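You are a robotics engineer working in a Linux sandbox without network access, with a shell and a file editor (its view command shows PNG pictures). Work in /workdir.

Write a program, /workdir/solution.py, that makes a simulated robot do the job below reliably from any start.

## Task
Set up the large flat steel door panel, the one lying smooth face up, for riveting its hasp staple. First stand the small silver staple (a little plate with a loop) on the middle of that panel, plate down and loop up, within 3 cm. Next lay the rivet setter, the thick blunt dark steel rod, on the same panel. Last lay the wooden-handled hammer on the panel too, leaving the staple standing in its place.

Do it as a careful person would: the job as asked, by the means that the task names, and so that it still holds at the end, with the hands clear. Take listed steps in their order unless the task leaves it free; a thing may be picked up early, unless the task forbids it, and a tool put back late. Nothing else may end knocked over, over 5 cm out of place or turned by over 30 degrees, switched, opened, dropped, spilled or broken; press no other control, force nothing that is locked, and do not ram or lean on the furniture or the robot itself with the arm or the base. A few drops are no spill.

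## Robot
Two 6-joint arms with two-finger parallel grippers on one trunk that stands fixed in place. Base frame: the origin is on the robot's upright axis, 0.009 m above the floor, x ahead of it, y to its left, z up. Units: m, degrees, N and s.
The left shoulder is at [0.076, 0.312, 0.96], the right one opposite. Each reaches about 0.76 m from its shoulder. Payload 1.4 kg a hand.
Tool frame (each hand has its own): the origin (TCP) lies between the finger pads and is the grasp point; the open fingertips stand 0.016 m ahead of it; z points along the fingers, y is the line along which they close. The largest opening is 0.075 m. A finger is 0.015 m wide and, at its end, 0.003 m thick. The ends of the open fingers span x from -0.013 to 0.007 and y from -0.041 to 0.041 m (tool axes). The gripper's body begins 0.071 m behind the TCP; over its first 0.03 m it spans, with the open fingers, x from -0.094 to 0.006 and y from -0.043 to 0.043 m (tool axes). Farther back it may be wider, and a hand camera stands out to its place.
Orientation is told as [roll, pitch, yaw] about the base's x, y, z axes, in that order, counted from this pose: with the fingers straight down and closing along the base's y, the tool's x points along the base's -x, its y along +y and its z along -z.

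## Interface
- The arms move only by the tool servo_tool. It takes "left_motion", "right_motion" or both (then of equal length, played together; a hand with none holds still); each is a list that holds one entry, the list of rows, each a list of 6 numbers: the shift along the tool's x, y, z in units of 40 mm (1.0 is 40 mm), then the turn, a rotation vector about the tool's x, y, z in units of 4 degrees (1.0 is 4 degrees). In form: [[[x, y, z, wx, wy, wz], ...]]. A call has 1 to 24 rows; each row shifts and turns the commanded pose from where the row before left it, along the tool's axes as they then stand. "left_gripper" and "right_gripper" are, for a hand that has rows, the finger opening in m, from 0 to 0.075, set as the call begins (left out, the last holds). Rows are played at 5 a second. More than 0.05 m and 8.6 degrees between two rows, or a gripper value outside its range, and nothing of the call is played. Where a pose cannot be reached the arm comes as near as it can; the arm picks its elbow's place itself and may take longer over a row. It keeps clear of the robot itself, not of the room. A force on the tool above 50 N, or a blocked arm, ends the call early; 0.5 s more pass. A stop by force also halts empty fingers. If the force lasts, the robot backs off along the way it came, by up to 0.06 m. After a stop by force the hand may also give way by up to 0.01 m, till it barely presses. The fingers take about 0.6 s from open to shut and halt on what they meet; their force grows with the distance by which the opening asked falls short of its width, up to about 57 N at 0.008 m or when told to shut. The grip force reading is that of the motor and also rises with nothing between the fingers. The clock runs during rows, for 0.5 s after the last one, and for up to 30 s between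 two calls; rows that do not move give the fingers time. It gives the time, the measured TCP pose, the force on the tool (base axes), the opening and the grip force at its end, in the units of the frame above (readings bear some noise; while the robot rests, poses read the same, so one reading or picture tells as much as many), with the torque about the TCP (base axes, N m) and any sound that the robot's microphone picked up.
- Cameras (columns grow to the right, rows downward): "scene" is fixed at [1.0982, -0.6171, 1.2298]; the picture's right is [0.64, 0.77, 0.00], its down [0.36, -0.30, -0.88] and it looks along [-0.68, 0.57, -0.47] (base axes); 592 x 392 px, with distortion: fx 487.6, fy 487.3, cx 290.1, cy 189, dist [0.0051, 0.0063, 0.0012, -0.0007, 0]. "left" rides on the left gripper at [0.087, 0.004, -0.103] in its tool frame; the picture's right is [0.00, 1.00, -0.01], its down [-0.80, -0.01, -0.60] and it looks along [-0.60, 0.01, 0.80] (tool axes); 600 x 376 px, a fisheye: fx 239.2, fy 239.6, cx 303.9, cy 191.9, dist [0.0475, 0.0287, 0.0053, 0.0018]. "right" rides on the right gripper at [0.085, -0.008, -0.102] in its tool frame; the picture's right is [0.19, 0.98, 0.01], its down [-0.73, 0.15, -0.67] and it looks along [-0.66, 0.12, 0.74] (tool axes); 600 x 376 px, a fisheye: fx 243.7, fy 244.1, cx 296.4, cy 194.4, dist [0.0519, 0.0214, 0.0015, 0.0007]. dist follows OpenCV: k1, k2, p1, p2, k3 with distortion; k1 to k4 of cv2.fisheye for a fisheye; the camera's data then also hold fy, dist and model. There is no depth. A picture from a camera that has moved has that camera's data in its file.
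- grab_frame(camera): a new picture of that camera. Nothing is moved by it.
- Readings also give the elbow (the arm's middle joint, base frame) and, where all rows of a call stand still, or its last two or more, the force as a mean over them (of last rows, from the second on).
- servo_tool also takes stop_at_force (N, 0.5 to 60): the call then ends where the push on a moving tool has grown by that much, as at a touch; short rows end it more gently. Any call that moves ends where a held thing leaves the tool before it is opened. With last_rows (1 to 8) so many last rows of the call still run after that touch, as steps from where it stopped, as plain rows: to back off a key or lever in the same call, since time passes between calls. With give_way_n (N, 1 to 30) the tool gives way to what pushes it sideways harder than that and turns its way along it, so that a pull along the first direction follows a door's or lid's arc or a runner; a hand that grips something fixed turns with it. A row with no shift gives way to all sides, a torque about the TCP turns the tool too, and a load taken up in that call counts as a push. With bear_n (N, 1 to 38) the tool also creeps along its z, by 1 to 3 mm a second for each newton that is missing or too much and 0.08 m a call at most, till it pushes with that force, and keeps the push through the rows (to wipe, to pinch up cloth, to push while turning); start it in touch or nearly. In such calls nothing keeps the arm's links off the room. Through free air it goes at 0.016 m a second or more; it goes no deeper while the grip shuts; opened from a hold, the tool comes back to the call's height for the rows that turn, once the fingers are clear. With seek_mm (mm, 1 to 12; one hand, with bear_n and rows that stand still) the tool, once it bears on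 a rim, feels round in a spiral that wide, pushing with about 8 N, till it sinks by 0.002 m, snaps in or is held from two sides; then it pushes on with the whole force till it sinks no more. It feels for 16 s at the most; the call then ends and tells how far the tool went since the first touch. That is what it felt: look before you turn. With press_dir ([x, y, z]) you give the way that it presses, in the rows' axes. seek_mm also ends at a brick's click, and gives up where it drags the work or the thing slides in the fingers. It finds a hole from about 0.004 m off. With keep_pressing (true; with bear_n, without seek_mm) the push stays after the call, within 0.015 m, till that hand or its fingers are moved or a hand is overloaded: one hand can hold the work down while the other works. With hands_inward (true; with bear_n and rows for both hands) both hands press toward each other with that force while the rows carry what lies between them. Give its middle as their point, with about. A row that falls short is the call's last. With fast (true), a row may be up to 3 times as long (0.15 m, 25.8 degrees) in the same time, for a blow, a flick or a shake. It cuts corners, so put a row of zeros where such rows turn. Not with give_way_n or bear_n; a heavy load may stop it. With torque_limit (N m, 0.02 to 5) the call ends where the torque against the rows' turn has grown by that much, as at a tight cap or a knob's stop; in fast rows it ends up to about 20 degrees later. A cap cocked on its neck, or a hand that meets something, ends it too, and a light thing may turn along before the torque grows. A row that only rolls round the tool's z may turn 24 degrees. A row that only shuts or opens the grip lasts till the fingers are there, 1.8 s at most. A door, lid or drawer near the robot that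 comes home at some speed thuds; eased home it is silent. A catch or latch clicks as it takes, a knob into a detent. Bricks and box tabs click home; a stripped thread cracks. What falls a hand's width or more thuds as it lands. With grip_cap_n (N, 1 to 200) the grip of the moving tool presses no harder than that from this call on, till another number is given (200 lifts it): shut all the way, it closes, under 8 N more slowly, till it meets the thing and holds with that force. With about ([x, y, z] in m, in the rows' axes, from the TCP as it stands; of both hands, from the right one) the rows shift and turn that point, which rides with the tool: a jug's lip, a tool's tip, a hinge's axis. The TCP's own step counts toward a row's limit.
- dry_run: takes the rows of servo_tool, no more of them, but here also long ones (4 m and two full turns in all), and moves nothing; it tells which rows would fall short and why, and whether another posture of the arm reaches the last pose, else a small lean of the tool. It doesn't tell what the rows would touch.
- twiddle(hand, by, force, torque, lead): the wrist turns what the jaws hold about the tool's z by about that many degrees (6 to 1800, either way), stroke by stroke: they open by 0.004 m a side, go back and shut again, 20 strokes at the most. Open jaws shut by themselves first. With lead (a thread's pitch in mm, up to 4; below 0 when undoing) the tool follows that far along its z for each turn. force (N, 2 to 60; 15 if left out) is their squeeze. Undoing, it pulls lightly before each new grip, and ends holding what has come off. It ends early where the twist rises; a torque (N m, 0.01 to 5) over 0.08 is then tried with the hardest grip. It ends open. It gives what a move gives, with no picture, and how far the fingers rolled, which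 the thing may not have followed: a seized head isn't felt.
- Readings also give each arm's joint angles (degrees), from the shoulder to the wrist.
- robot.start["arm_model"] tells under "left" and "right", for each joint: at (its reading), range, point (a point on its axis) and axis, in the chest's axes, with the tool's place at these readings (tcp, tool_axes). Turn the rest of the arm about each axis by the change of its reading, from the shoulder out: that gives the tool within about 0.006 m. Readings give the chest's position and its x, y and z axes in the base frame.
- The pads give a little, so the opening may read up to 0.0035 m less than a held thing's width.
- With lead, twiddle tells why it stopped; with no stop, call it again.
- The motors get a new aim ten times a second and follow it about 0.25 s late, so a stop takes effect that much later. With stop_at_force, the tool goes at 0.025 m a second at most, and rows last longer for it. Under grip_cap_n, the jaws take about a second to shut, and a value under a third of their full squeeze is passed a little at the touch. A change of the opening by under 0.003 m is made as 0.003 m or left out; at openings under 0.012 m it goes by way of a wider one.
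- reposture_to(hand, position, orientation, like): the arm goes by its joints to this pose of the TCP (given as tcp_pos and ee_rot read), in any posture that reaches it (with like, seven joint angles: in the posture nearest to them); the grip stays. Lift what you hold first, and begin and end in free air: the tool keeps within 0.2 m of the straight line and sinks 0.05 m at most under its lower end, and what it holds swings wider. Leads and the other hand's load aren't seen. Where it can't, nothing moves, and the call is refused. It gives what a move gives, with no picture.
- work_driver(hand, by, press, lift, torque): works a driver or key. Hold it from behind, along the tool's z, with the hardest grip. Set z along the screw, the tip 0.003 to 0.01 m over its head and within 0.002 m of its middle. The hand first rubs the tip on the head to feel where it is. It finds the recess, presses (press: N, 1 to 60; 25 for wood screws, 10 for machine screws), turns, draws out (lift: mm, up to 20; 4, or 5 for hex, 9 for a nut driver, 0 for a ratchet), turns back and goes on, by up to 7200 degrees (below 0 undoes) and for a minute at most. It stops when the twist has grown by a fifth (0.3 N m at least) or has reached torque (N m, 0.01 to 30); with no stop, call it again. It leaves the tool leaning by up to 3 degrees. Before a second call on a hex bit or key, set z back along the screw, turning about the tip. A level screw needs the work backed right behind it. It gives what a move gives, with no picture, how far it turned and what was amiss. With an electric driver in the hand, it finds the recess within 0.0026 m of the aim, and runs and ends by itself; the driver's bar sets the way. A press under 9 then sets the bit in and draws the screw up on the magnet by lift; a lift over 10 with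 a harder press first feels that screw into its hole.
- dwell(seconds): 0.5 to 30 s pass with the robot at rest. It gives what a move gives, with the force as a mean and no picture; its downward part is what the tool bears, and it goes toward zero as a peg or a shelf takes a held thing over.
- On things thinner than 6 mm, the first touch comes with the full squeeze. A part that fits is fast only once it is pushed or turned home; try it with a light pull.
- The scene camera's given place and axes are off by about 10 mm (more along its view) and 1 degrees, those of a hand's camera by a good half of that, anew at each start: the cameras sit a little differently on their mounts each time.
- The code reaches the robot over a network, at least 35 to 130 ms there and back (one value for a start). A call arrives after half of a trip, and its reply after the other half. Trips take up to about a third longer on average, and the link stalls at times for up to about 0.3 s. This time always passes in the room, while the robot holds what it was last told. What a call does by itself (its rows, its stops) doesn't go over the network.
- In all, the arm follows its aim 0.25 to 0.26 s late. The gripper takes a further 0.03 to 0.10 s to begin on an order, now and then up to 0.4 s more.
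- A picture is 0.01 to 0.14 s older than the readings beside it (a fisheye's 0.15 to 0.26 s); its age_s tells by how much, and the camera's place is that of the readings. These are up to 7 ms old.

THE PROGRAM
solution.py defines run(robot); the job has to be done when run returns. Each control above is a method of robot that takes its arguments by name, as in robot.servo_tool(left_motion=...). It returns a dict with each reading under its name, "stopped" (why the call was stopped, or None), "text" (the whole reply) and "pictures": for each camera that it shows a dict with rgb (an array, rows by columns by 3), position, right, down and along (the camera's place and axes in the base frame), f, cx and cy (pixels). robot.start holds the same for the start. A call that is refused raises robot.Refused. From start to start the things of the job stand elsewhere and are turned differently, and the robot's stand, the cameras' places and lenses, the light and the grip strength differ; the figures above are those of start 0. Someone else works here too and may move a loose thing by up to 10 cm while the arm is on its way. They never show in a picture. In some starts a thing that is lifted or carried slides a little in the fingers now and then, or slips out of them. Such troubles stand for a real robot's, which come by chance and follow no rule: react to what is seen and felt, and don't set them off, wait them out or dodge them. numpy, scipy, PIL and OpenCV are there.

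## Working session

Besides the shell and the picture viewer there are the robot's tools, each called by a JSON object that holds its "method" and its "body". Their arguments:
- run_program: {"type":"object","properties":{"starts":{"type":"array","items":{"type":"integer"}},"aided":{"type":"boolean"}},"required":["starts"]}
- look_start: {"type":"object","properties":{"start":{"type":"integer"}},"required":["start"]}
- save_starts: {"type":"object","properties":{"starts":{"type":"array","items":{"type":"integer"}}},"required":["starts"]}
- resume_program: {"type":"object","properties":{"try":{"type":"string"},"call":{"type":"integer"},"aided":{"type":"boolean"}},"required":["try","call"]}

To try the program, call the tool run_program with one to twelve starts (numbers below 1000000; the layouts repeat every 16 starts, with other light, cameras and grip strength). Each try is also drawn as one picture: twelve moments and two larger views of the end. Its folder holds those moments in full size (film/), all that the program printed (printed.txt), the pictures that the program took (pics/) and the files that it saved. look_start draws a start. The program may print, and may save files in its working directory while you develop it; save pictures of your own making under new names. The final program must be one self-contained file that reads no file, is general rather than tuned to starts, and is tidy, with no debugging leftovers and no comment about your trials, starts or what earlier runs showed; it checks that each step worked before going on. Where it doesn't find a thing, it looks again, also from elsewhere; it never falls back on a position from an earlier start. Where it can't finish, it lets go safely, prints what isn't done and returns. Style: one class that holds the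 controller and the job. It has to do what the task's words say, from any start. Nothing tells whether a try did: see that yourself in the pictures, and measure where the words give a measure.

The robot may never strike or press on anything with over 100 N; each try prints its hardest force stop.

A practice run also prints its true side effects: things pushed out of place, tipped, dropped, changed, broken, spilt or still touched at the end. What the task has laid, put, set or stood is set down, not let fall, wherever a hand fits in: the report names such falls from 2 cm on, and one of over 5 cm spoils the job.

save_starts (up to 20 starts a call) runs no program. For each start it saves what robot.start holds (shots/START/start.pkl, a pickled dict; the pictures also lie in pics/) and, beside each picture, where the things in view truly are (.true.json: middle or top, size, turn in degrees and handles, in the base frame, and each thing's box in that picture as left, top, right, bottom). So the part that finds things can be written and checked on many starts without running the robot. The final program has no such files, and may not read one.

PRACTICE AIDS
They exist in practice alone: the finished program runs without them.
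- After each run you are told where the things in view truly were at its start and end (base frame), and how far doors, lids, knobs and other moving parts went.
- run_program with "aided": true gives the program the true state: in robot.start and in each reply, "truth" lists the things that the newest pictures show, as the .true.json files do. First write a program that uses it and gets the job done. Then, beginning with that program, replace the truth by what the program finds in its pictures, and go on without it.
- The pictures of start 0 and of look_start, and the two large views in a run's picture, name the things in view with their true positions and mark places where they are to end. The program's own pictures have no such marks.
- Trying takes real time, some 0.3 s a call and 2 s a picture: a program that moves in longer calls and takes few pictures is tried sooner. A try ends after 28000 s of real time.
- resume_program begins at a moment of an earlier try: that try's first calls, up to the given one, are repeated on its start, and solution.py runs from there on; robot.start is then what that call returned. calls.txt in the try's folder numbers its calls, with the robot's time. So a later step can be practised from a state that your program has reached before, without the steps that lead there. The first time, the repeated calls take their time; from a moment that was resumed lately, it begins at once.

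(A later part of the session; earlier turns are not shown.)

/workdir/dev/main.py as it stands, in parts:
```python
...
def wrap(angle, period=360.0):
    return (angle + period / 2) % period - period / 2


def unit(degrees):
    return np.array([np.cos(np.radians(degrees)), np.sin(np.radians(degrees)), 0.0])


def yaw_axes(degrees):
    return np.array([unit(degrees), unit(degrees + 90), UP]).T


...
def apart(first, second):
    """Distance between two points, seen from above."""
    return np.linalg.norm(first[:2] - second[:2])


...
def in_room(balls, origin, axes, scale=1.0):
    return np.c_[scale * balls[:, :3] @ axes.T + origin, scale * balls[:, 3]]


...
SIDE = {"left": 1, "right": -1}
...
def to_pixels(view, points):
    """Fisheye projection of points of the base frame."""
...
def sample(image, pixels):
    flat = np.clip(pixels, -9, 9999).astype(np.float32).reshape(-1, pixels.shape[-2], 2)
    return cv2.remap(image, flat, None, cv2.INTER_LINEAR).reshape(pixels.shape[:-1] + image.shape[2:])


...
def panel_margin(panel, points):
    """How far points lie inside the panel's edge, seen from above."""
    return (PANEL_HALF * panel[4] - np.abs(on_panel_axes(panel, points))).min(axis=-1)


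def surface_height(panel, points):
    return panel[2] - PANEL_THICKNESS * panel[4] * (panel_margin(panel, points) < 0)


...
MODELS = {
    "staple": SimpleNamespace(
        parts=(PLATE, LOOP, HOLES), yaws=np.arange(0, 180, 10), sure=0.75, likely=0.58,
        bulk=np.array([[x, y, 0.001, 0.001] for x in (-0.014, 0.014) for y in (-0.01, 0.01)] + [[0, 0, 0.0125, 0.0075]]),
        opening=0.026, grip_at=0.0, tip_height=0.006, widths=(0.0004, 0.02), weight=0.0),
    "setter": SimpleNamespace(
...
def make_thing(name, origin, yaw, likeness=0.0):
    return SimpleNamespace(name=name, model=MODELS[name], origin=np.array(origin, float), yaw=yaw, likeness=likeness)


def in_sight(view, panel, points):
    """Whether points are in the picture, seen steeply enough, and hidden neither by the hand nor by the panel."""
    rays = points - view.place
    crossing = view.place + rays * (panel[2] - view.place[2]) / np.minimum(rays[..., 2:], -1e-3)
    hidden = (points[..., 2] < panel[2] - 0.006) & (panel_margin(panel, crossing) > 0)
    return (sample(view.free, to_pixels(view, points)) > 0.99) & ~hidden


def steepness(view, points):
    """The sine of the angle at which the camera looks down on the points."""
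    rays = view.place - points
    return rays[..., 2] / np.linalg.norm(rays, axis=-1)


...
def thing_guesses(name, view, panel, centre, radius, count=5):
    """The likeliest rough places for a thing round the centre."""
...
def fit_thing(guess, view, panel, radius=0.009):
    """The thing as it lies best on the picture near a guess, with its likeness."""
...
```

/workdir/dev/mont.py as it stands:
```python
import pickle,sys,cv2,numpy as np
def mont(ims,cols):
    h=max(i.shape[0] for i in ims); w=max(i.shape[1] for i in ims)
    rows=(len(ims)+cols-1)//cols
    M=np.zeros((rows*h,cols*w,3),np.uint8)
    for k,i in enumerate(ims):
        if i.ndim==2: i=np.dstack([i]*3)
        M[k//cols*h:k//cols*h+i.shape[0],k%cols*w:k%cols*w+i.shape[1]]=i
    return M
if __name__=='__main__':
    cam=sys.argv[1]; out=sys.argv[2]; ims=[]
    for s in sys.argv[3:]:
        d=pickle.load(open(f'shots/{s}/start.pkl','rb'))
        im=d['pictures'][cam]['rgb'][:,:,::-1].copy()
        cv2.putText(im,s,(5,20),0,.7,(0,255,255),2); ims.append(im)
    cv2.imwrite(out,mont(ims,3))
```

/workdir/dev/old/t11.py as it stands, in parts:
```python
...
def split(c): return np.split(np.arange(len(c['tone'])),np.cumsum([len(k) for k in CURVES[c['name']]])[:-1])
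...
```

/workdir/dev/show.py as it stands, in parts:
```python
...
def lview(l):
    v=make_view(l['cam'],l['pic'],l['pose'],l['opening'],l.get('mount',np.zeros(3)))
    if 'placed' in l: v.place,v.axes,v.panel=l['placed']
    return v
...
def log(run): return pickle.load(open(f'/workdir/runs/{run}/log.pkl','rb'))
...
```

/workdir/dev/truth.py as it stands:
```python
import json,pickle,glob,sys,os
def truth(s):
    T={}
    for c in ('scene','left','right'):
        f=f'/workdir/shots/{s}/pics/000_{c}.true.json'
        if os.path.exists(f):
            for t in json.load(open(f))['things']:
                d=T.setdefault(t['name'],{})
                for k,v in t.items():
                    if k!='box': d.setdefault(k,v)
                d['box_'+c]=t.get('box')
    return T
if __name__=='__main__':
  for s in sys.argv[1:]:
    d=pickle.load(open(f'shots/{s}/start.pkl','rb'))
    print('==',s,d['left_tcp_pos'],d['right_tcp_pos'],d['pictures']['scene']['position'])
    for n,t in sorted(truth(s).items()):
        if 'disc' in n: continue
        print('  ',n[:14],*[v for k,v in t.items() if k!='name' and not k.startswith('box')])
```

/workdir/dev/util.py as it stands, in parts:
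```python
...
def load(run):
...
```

View /workdir/runs/010_start203/film.png

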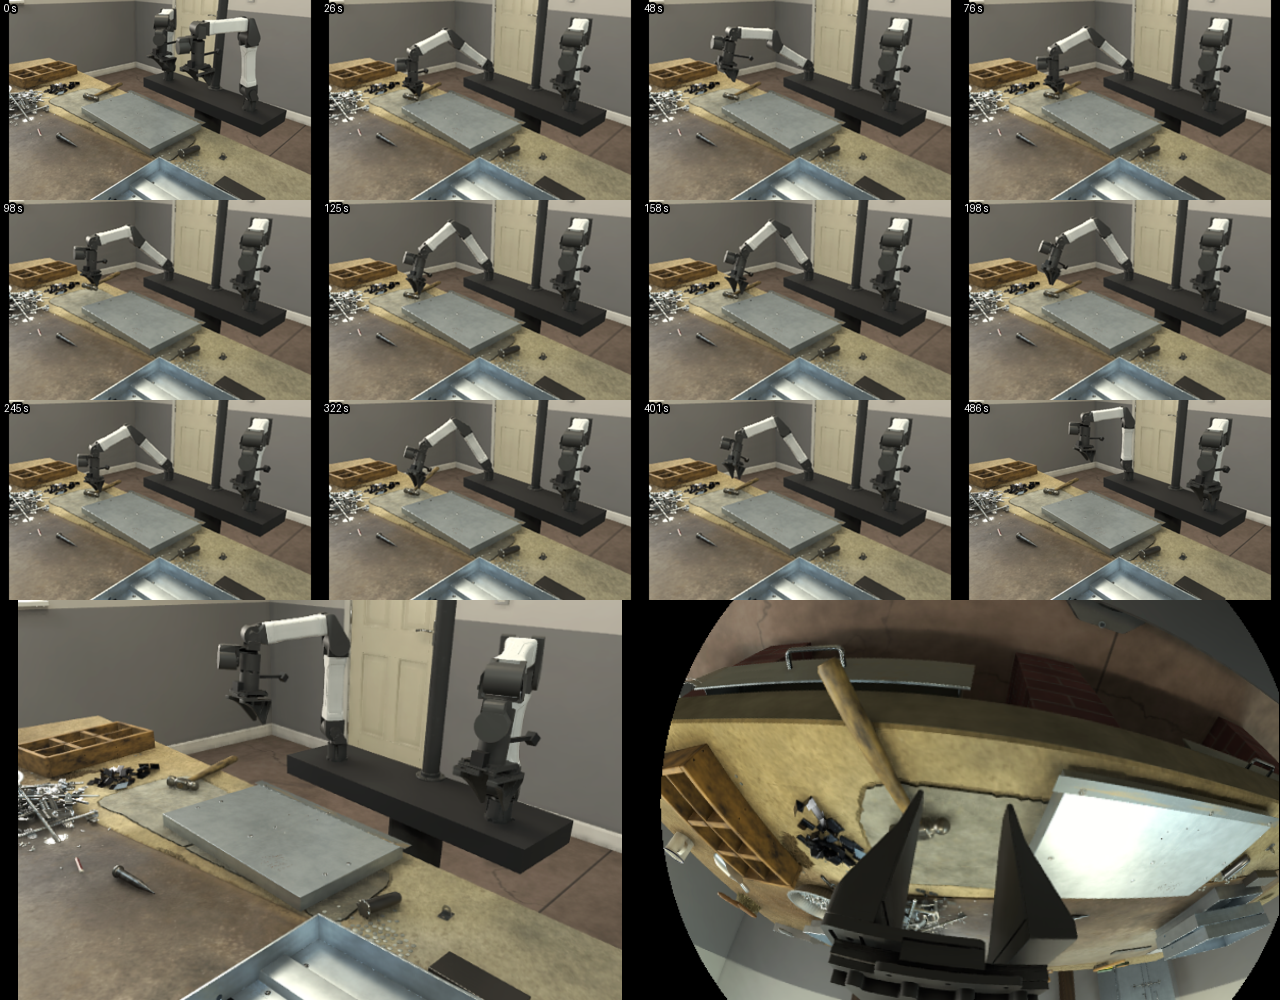

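```bash
cd /workdir
tail -5 runs/010_start203/trace.txt | cut -c1-200; grep -h "shift" runs/010_start20*/trace.txt | grep hammer | awk '{print}' | cut -c12-75 | head -36 | paste - - - | column -t -s$'\t' | sed 's/shows True//g; s/hammer.\{0,22\}//g'
```

```text
 474.2       step off [ 2.5  1.1  3.3  0.4 -0.  -0.1] lag [6.5 2.2 3.3] w 0.0258 load 0.0
 475.2       step off [ 2.3  2.2  3.1  0.3 -0.1  0. ] lag [6.3 3.3 6.1] w 0.0258 load 0.0
 476.1       step off [ 2.5  1.8  2.9  0.2 -0.1 -0.1] lag [6.5 2.9 8.9] w 0.0258 load 0.0
 477.3       step off [2.4 2.4 3.2 0.2 0.4 0. ] lag [-0.1  0.5  1.3] w 0.0258 load 0.0
 485.9 END cpu 17 pictures 62bash: column: command not found
```

```bash
cd /workdir/dev; cat > t17.py <<'E'
from show import *
import glob
np.set_printoptions(precision=1,suppress=True,linewidth=200)
for run in ('010_start201','010_start202','010_start203'):
    R={}
    for l in log(run):
        for n,o,y,L in l.get('things',[]):
            if n!='hammer': continue
            t=l['truth']['ball-pein hammer']; P=l['truth']['steel cabinet door panel']; k=P['size'][0]/.491
            e=(o-l['placed'][2][:3])-(np.array(t['centre'])+.119*k*unit(t['yaw'])-P['centre'])
            R.setdefault(l['tag'],[]).append([1e3*e@unit(y),1e3*e@unit(y+90),wrap(y-t['yaw']),100*L])
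    print(run,t['size'],k,{a:(np.mean(r,0),np.std(r,0)) for a,r in R.items()})
E
python3 t17.py; cat t10.py; sed -n 1,31p t11.py
```

```text
010_start201 [0.3, 0.104, 0.031] 1.1283095723014258 {'ha_close0': (array([-7.5, -7.2,  0.2, 59.6]), array([1.5, 2. , 1. , 2.5])), 'ha_hover': (array([-8.3, -7.2, -0.5, 42.2]), array([1.4, 2.4, 1. , 2.8]))}
010_start202 [0.304, 0.105, 0.032] 1.1405295315682282 {'ha_close0': (array([-4.4, -1.1,  0.7, 54. ]), array([2. , 1.8, 0.9, 2.4])), 'ha_hover': (array([-6.2, -1.1, -0.8, 42.6]), array([2. , 2. , 1.5, 4.7]))}
010_start203 [0.299, 0.104, 0.031] 1.124236252545825 {'ha_close0': (array([-4.8, -2.8,  1.3, 55.4]), array([1.3, 1.3, 1. , 1. ])), 'ha_hover': (array([-6.9, -3. , -1. , 49.9]), array([2. , 1.3, 0.7, 2. ]))}
from util import *
out=[]; t0=time.time(); names=sys.argv[2:] or list(PARTS)
for d in list(data())[int(sys.argv[1])::2]:
    tag=d['tag']
    if not d['placed'] or tag[-4:] in('down','held') or tag.endswith('_over'): continue
    v=dview(d); P=v.panel
    for n in names:
        if n not in d['things']: continue
        T=d['things'][n]['pose']
        if '_' in tag:
            if tag[:2]!=n[:2]: continue
            ctr,rad=T[:2]+[.0107,-.0151],.15
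        elif tag in 'SBE': ctr,rad=np.array([.5,.36 if d['hand']=='left' else -.36]),.38
        else: continue
        G=thing_guesses(n,v,P,ctr,rad,4)
        for rank,g in enumerate(G+[make_thing(n,(*T[:2],0),T[2])]):
            th=fit_thing(g,v,P); s=g.likeness
            out.append(dict(run=d['run'],i=d['i'],tag=tag,name=n,rank=rank,prop=s,guess=g,thing=th,vis=in_sight(v,P,outline(v,th,P,1)).mean(),err=np.linalg.norm(th.origin[:2]-T[:2]),dyaw=wrap(th.yaw-T[2],360 if n=='hammer' else 180),ray=th.origin-v.place,onpanel=panel_margin(P,th.origin)>0,tilt=d['things'][n]['tilt'],hand=d['hand'],panel=P))
for n in names: pickle.dump([c for c in out if c['name']==n],open(f'cues_{n}{sys.argv[1]}.pkl','wb'))
print(len(out),time.time()-t0)
from util import *
import collections
C=[c for f in sorted(glob.glob('cues_*.pkl')) for c in pickle.load(open(f,'rb'))]
D={(d['run'],d['i']):d for d in data()}
def good(c): return c['err']<(.012 if c['name']=='staple' else .016) and abs(c['dyaw'])<12
def groups(n,close=None):
    G=collections.defaultdict(list)
    for c in C:
        if c['name']==n and close in (None,'_' in c['tag']): G[c['run'],c['i']].append(c)
    return list(G.values())
def present(g): return g[-1]['vis']>.7 and np.linalg.norm(g[-1]['ray'])<.47 and ('_' in g[0]['tag'] or g[-1]['thing'].origin[1]*(1 if g[0]['hand']=='left' else -1)>0)
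def crop(c,txt='',size=150,draw=True):
    v=dview(D[c['run'],c['i']]); th=c['thing']; px=to_pixels(v,outline(v,th,v.panel)); ctr=to_pixels(v,th.origin)
    half={'staple':.033,'setter':.08,'hammer':.13}[c['name']]*240/np.linalg.norm(c['ray']); z=size/2/half
    im=cv2.warpAffine(bgr(v),np.array([[z,0,size/2-z*ctr[0]],[0,z,size/2-z*ctr[1]]]),(size,size))
    if draw: dots(im,(px-ctr)*z+size/2,r=1)
    cv2.putText(im,f"{c['run'][2]}.{c['run'][9:]} {c['i']} {c['tag'][-5:]} {txt}",(2,11),0,.38,(0,255,255),1); return im
STALE={('005_start27',7),('005_start27',8),('005_start21',19),('005_start21',26),('007_start22',7),('005_start24',7),('005_start17',7)}
if __name__=='__main__':
  ims=[]
  for n in sys.argv[1].split(','):
    for close in (True,False):
        A=[g for g in groups(n,close) if (g[0]['run'],g[0]['i']) not in STALE]; G=[g for g in A if present(g)]
        top=[max(g[:-1],key=lambda c:c['thing'].likeness) for g in G]; ok=[c for c in top if good(c)]
        neg=sorted([max([c for c in g[:-1] if c['err']>.03],key=lambda c:c['thing'].likeness) for g in A if any(c['err']>.03 for c in g)],key=lambda c:-c['thing'].likeness)
        print(n,close,len(ok),'of',len(G),'pos',np.percentile([c['thing'].likeness for c in ok],[1,5,20,50]),'neg',np.percentile([c['thing'].likeness for c in neg],[50,80,95,99]),'err',np.percentile([c['err']*1e3 for c in ok],[50,95]).round(1))
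        print('    parts pos10',np.percentile([c['thing'].parts for c in ok],10,0),'pos50',np.median([c['thing'].parts for c in ok],0),'neg50',np.median([c['thing'].parts for c in neg],0),'neg95',np.percentile([c['thing'].parts for c in neg],95,0))
        for g,c in zip(G,top):
            if not good(c): ims+=[crop(c,'%.2f'%c['thing'].likeness),crop(g[-1],'T%.2f'%g[-1]['thing'].likeness)]
        ims+=[crop(c,'n%.2f'%c['thing'].likeness) for c in neg[:4]]
  cv2.imwrite('a.png',mont(ims[:60],10))
```

```bash
cd /workdir/dev; cat > t18.py <<'E'
# candidates in wide + close views, with truth, for ranking experiments
from show import *
import glob,time
from truth import truth
def items():
    for f in sorted(glob.glob('data/*.pkl')):
        for d in pickle.load(open(f,'rb')):
            if d['placed'] and (d['tag'] in 'PSBE' or d['tag'].endswith('_view')):
                d['cam']=d['hand']; yield d
    for run in ('009_start200','009_start201'):
        T={'200':dict(staple=(.443,.355,149),setter=(.597,.267,-17),hammer=(.528,-.504,12)),'201':dict(staple=(.472,.289,124),setter=(.568,.276,-17),hammer=(.485,-.496,-22))}[run[-3:]]
        for i,l in enumerate(log(run)[:25]):
            if 'placed' in l and (l['tag']=='S' or l['cam']=='right' and l['pose'][1]<-.5): yield dict(l,run=run,i=i,things={n:dict(pose=np.array(p)) for n,p in T.items()})
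if __name__=='__main__':
  out=[];t0=time.time()
  for j,d in enumerate(items()):
    if j%2!=int(sys.argv[1]): continue
    v=lview(d); P=v.panel; tag=d['tag']
    for n in MODELS:
        if n not in d['things']: continue
        T=d['things'][n]['pose']
        if tag.endswith('_view'):
            if tag[:2]!=n[:2]: continue
            ctr,rad=T[:2]+[.0107,-.0151],.13
        elif '_' in tag: ctr,rad=np.array([.48,-.74]),.13
        else: ctr,rad=P[:2]+[-.03,.39*SIDE[d['cam']]],.28
        for g in thing_guesses(n,v,P,ctr,rad,6):
            th=fit_thing(g,v,P)
            out.append(dict(run=d['run'],i=d['i'],tag=tag,name=n,origin=th.origin,yaw=th.yaw,L=th.likeness,err=apart(th.origin,T),T=T,ctr=ctr,rad=rad))
  pickle.dump(out,open(f'cand{sys.argv[1]}.pkl','wb')); print(len(out),time.time()-t0)
E
export OMP_NUM_THREADS=1; (python3 t18.py 0 & python3 t18.py 1; wait)
```

```text
2544 205.9877963066101
2544 206.13099002838135
```

```bash
cd /workdir/dev; cat > t19.py <<'E'
from t18 import *
import collections
C=[c for k in (0,1) for c in pickle.load(open(f'cand{k}.pkl','rb'))]
G=collections.defaultdict(list)
for c in C: G[c['run'],c['i']].append(c)
RING={'staple':(.014,.010),'setter':(.04,.0135),'hammer':(.014,.046)}
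for d in items():
    g=G.get((d['run'],d['i']))
    if not g: continue
    v=lview(d); P=v.panel
    dy,dx=np.gradient(v.tone[...,0]); s=np.hypot(dx,dy)
    for c in g:
        a,b=RING[c['name']]; c['busy']={}
        for pads in ((.008,.014),(.012,.02,.028)):
          ring=np.array([[(a+p)*np.clip(1.25*np.cos(t),-1,1),(b+p)*np.clip(1.25*np.sin(t),-1,1),0] for p in pads for t in np.arange(48)*np.pi/24])
          pts=c['origin']+P[4]*ring@yaw_axes(c['yaw']).T; ok=in_sight(v,P,pts); val=sample(s,to_pixels(v,pts))[ok]
          for sc in (.03,.06,.1): c['busy'][len(pads),sc]=np.mean(val**2/(val**2+sc**2)) if len(val) else .3
        T=np.r_[c['T'][:2],0]; T[2]=surface_height(P,T); th=make_thing(c['name'],T,c['T'][2])
        c['present']=apart(T,c['ctr'])<c['rad'] and steepness(v,T)>.45 and in_sight(v,P,in_room(th.model.bulk,T,yaw_axes(th.yaw),P[4])[:12,:3]).mean()>.9
        c['dist']=np.linalg.norm(c['origin']-v.place); c['margin']=panel_margin(P,c['origin'])
pickle.dump(C,open('cand.pkl','wb'))
E
cat > t20.py <<'E'
import pickle,collections,numpy as np
np.set_printoptions(precision=2,suppress=True,linewidth=200)
C=pickle.load(open('cand.pkl','rb'))
STALE={('005_start27',7),('005_start27',8),('005_start21',19),('005_start21',26),('007_start22',7),('005_start24',7),('005_start17',7)}
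def groups(n,kind):
    G=collections.defaultdict(list)
    for c in C:
        k='close' if '_' in c['tag'] else 'P' if c['tag']=='P' else 'S'
        if c['name']==n and k==kind and (c['run'],c['i']) not in STALE: G[c['run'],c['i']].append(c)
    return list(G.values())
def ev(n,kind,f):
    G=groups(n,kind); P=[g for g in G if g[0]['present']]
    pos=np.array([max([f(c) for c in g if c['err']<.02]+[0]) for g in P]); neg=np.array([max([f(c) for c in g if c['err']>.035]+[0]) for g in G])
    return 'n %d/%d pos %s neg %s inv %.3f'%(len(P),len(G),np.percentile(pos,[1,5,20,50]),np.percentile(neg,[50,90,99,100]),(pos[:,None]<=neg).mean())
if __name__=='__main__':
  for n in ('staple','setter','hammer'):
    for kind in ('close','S','P'):
        print(n,kind,'raw',ev(n,kind,lambda c:c['L']))
        for key,a in (((2,.06),1),((3,.03),.8),((3,.06),1),((3,.1),1.5)): print('     ',key,a,ev(n,kind,lambda c:c['L']*(1-a*c['busy'][key])))
E
python3 t19.py; python3 t20.py
```

```text
staple close raw n 94/113 pos [0.56 0.61 0.81 0.89] neg [0.44 0.59 0.66 0.66] inv 0.009
      (2, 0.06) 1 n 94/113 pos [0.45 0.47 0.69 0.81] neg [0.34 0.42 0.5  0.51] inv 0.004
      (3, 0.03) 0.8 n 94/113 pos [0.39 0.5  0.66 0.74] neg [0.3  0.39 0.43 0.45] inv 0.002
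      (3, 0.06) 1 n 94/113 pos [0.44 0.52 0.7  0.8 ] neg [0.34 0.42 0.47 0.5 ] inv 0.001
      (3, 0.1) 1.5 n 94/113 pos [0.45 0.53 0.72 0.82] neg [0.35 0.42 0.47 0.5 ] inv 0.001
staple S raw n 37/126 pos [0.5  0.52 0.59 0.75] neg [0.52 0.62 0.65 0.67] inv 0.090
      (2, 0.06) 1 n 37/126 pos [0.38 0.42 0.48 0.67] neg [0.32 0.41 0.44 0.45] inv 0.016
      (3, 0.03) 0.8 n 37/126 pos [0.34 0.36 0.44 0.6 ] neg [0.31 0.36 0.37 0.39] inv 0.015
      (3, 0.06) 1 n 37/126 pos [0.39 0.42 0.49 0.66] neg [0.34 0.4  0.43 0.43] inv 0.011
      (3, 0.1) 1.5 n 37/126 pos [0.4  0.43 0.49 0.68] neg [0.34 0.41 0.44 0.45] inv 0.008
staple P raw n 15/44 pos [0.07 0.37 0.57 0.66] neg [0.47 0.55 0.57 0.57] inv 0.083
      (2, 0.06) 1 n 15/44 pos [0.06 0.32 0.49 0.58] neg [0.33 0.41 0.46 0.48] inv 0.068
      (3, 0.03) 0.8 n 15/44 pos [0.06 0.29 0.44 0.53] neg [0.27 0.34 0.4  0.43] inv 0.070
      (3, 0.06) 1 n 15/44 pos [0.07 0.33 0.49 0.59] neg [0.31 0.38 0.46 0.49] inv 0.070
      (3, 0.1) 1.5 n 15/44 pos [0.07 0.34 0.5  0.6 ] neg [0.31 0.39 0.47 0.5 ] inv 0.070
setter close raw n 91/110 pos [0.49 0.55 0.63 0.71] neg [0.34 0.45 0.48 0.53] inv 0.002
      (2, 0.06) 1 n 91/110 pos [0.34 0.38 0.46 0.52] neg [0.23 0.29 0.31 0.34] inv 0.001
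      (3, 0.03) 0.8 n 91/110 pos [0.32 0.39 0.46 0.52] neg [0.21 0.26 0.29 0.3 ] inv 0.000
      (3, 0.06) 1 n 91/110 pos [0.37 0.44 0.52 0.57] neg [0.24 0.29 0.32 0.33] inv 0.000
      (3, 0.1) 1.5 n 91/110 pos [0.37 0.43 0.53 0.58] neg [0.24 0.29 0.32 0.32] inv 0.000
setter S raw n 56/126 pos [0.43 0.44 0.55 0.66] neg [0.39 0.46 0.53 0.63] inv 0.025
      (2, 0.06) 1 n 56/126 pos [0.23 0.28 0.34 0.41] neg [0.24 0.31 0.38 0.41] inv 0.048
      (3, 0.03) 0.8 n 56/126 pos [0.23 0.28 0.36 0.42] neg [0.23 0.32 0.38 0.42] inv 0.049
      (3, 0.06) 1 n 56/126 pos [0.27 0.32 0.4  0.47] neg [0.26 0.36 0.44 0.48] inv 0.044
      (3, 0.1) 1.5 n 56/126 pos [0.27 0.32 0.41 0.49] neg [0.26 0.38 0.45 0.49] inv 0.046
setter P raw n 18/44 pos [0.09 0.43 0.53 0.57] neg [0.39 0.46 0.51 0.52] inv 0.058
      (2, 0.06) 1 n 18/44 pos [0.04 0.19 0.27 0.3 ] neg [0.24 0.32 0.39 0.41] inv 0.206
      (3, 0.03) 0.8 n 18/44 pos [0.05 0.23 0.28 0.32] neg [0.22 0.28 0.34 0.35] inv 0.107
      (3, 0.06) 1 n 18/44 pos [0.05 0.27 0.33 0.37] neg [0.26 0.32 0.39 0.41] inv 0.095
      (3, 0.1) 1.5 n 18/44 pos [0.05 0.25 0.34 0.38] neg [0.26 0.33 0.4  0.42] inv 0.101
hammer close raw n 79/112 pos [0.38 0.41 0.46 0.54] neg [0.28 0.33 0.39 0.45] inv 0.002
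      (2, 0.06) 1 n 79/112 pos [0.27 0.29 0.33 0.42] neg [0.2  0.25 0.3  0.32] inv 0.005
      (3, 0.03) 0.8 n 79/112 pos [0.25 0.27 0.33 0.42] neg [0.19 0.23 0.28 0.31] inv 0.002
      (3, 0.06) 1 n 79/112 pos [0.29 0.31 0.37 0.47] neg [0.2  0.25 0.31 0.34] inv 0.002
      (3, 0.1) 1.5 n 79/112 pos [0.3  0.32 0.38 0.48] neg [0.2  0.26 0.32 0.35] inv 0.002
hammer S raw n 49/126 pos [0.34 0.39 0.44 0.51] neg [0.28 0.32 0.34 0.34] inv 0.002
      (2, 0.06) 1 n 49/126 pos [0.23 0.26 0.3  0.36] neg [0.19 0.23 0.26 0.27] inv 0.006
      (3, 0.03) 0.8 n 49/126 pos [0.21 0.25 0.29 0.37] neg [0.18 0.22 0.24 0.24] inv 0.006
      (3, 0.06) 1 n 49/126 pos [0.24 0.27 0.33 0.41] neg [0.2  0.24 0.27 0.27] inv 0.006
      (3, 0.1) 1.5 n 49/126 pos [0.24 0.27 0.33 0.42] neg [0.2  0.24 0.27 0.28] inv 0.007
hammer P raw n 20/44 pos [0.34 0.35 0.38 0.45] neg [0.28 0.33 0.38 0.38] inv 0.009
      (2, 0.06) 1 n 20/44 pos [0.19 0.2  0.24 0.28] neg [0.16 0.22 0.28 0.31] inv 0.050
      (3, 0.03) 0.8 n 20/44 pos [0.19 0.19 0.25 0.28] neg [0.17 0.22 0.26 0.27] inv 0.049
      (3, 0.06) 1 n 20/44 pos [0.22 0.23 0.28 0.32] neg [0.19 0.25 0.29 0.31] inv 0.042
      (3, 0.1) 1.5 n 20/44 pos [0.23 0.23 0.27 0.33] neg [0.2  0.25 0.3  0.32] inv 0.044
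```

```bash
cd /workdir; python3 - <<'E'
import re,glob,numpy as np
np.set_printoptions(precision=1,suppress=True)
R={}
for f in glob.glob('runs/00[67]*/printed.txt'):
    for l in open(f):
        m=re.match(r'(staple|setter|hammer) (left|right) cost.*?\[(.*?)\] \[(.*?)\]',l)
        if m: n=m[1]; d=(np.array(m[4].split(),float)-np.array(m[3].split(),float))[:2]; d/=np.linalg.norm(d)
        m=re.match(r'\s+bear off \[(.*?)\]',l)
        if m: o=np.array(m[1].split(),float); R.setdefault(n,[]).append([-o[:2]@d,np.hypot(*o[:2]),o[2]])
for n,r in R.items(): print(n,len(r),'\n',np.percentile(r,[0,1,50,90,99,100],0).T)
E
```

```text
staple 202 
 [[ -9.9  -5.7   0.6   3.1   5.1   5.7]
 [  0.2   0.3   2.6   5.7   9.2  10.8]
 [-15.1 -11.6   0.1   5.2  12.6  13.7]]
setter 168 
 [[ -9.2  -4.9   0.1   2.5   4.8   6.8]
 [  0.1   0.2   3.1   5.8   9.9  11.2]
 [-14.2 -13.6  -0.8   9.6  16.9  18.3]]
hammer 192 
 [[ -8.5  -5.8   0.1   2.9   5.8   6.2]
 [  0.4   0.5   3.    6.1   8.6   9.2]
 [-21.8 -16.   -0.8   6.2  12.7  14.5]]
```

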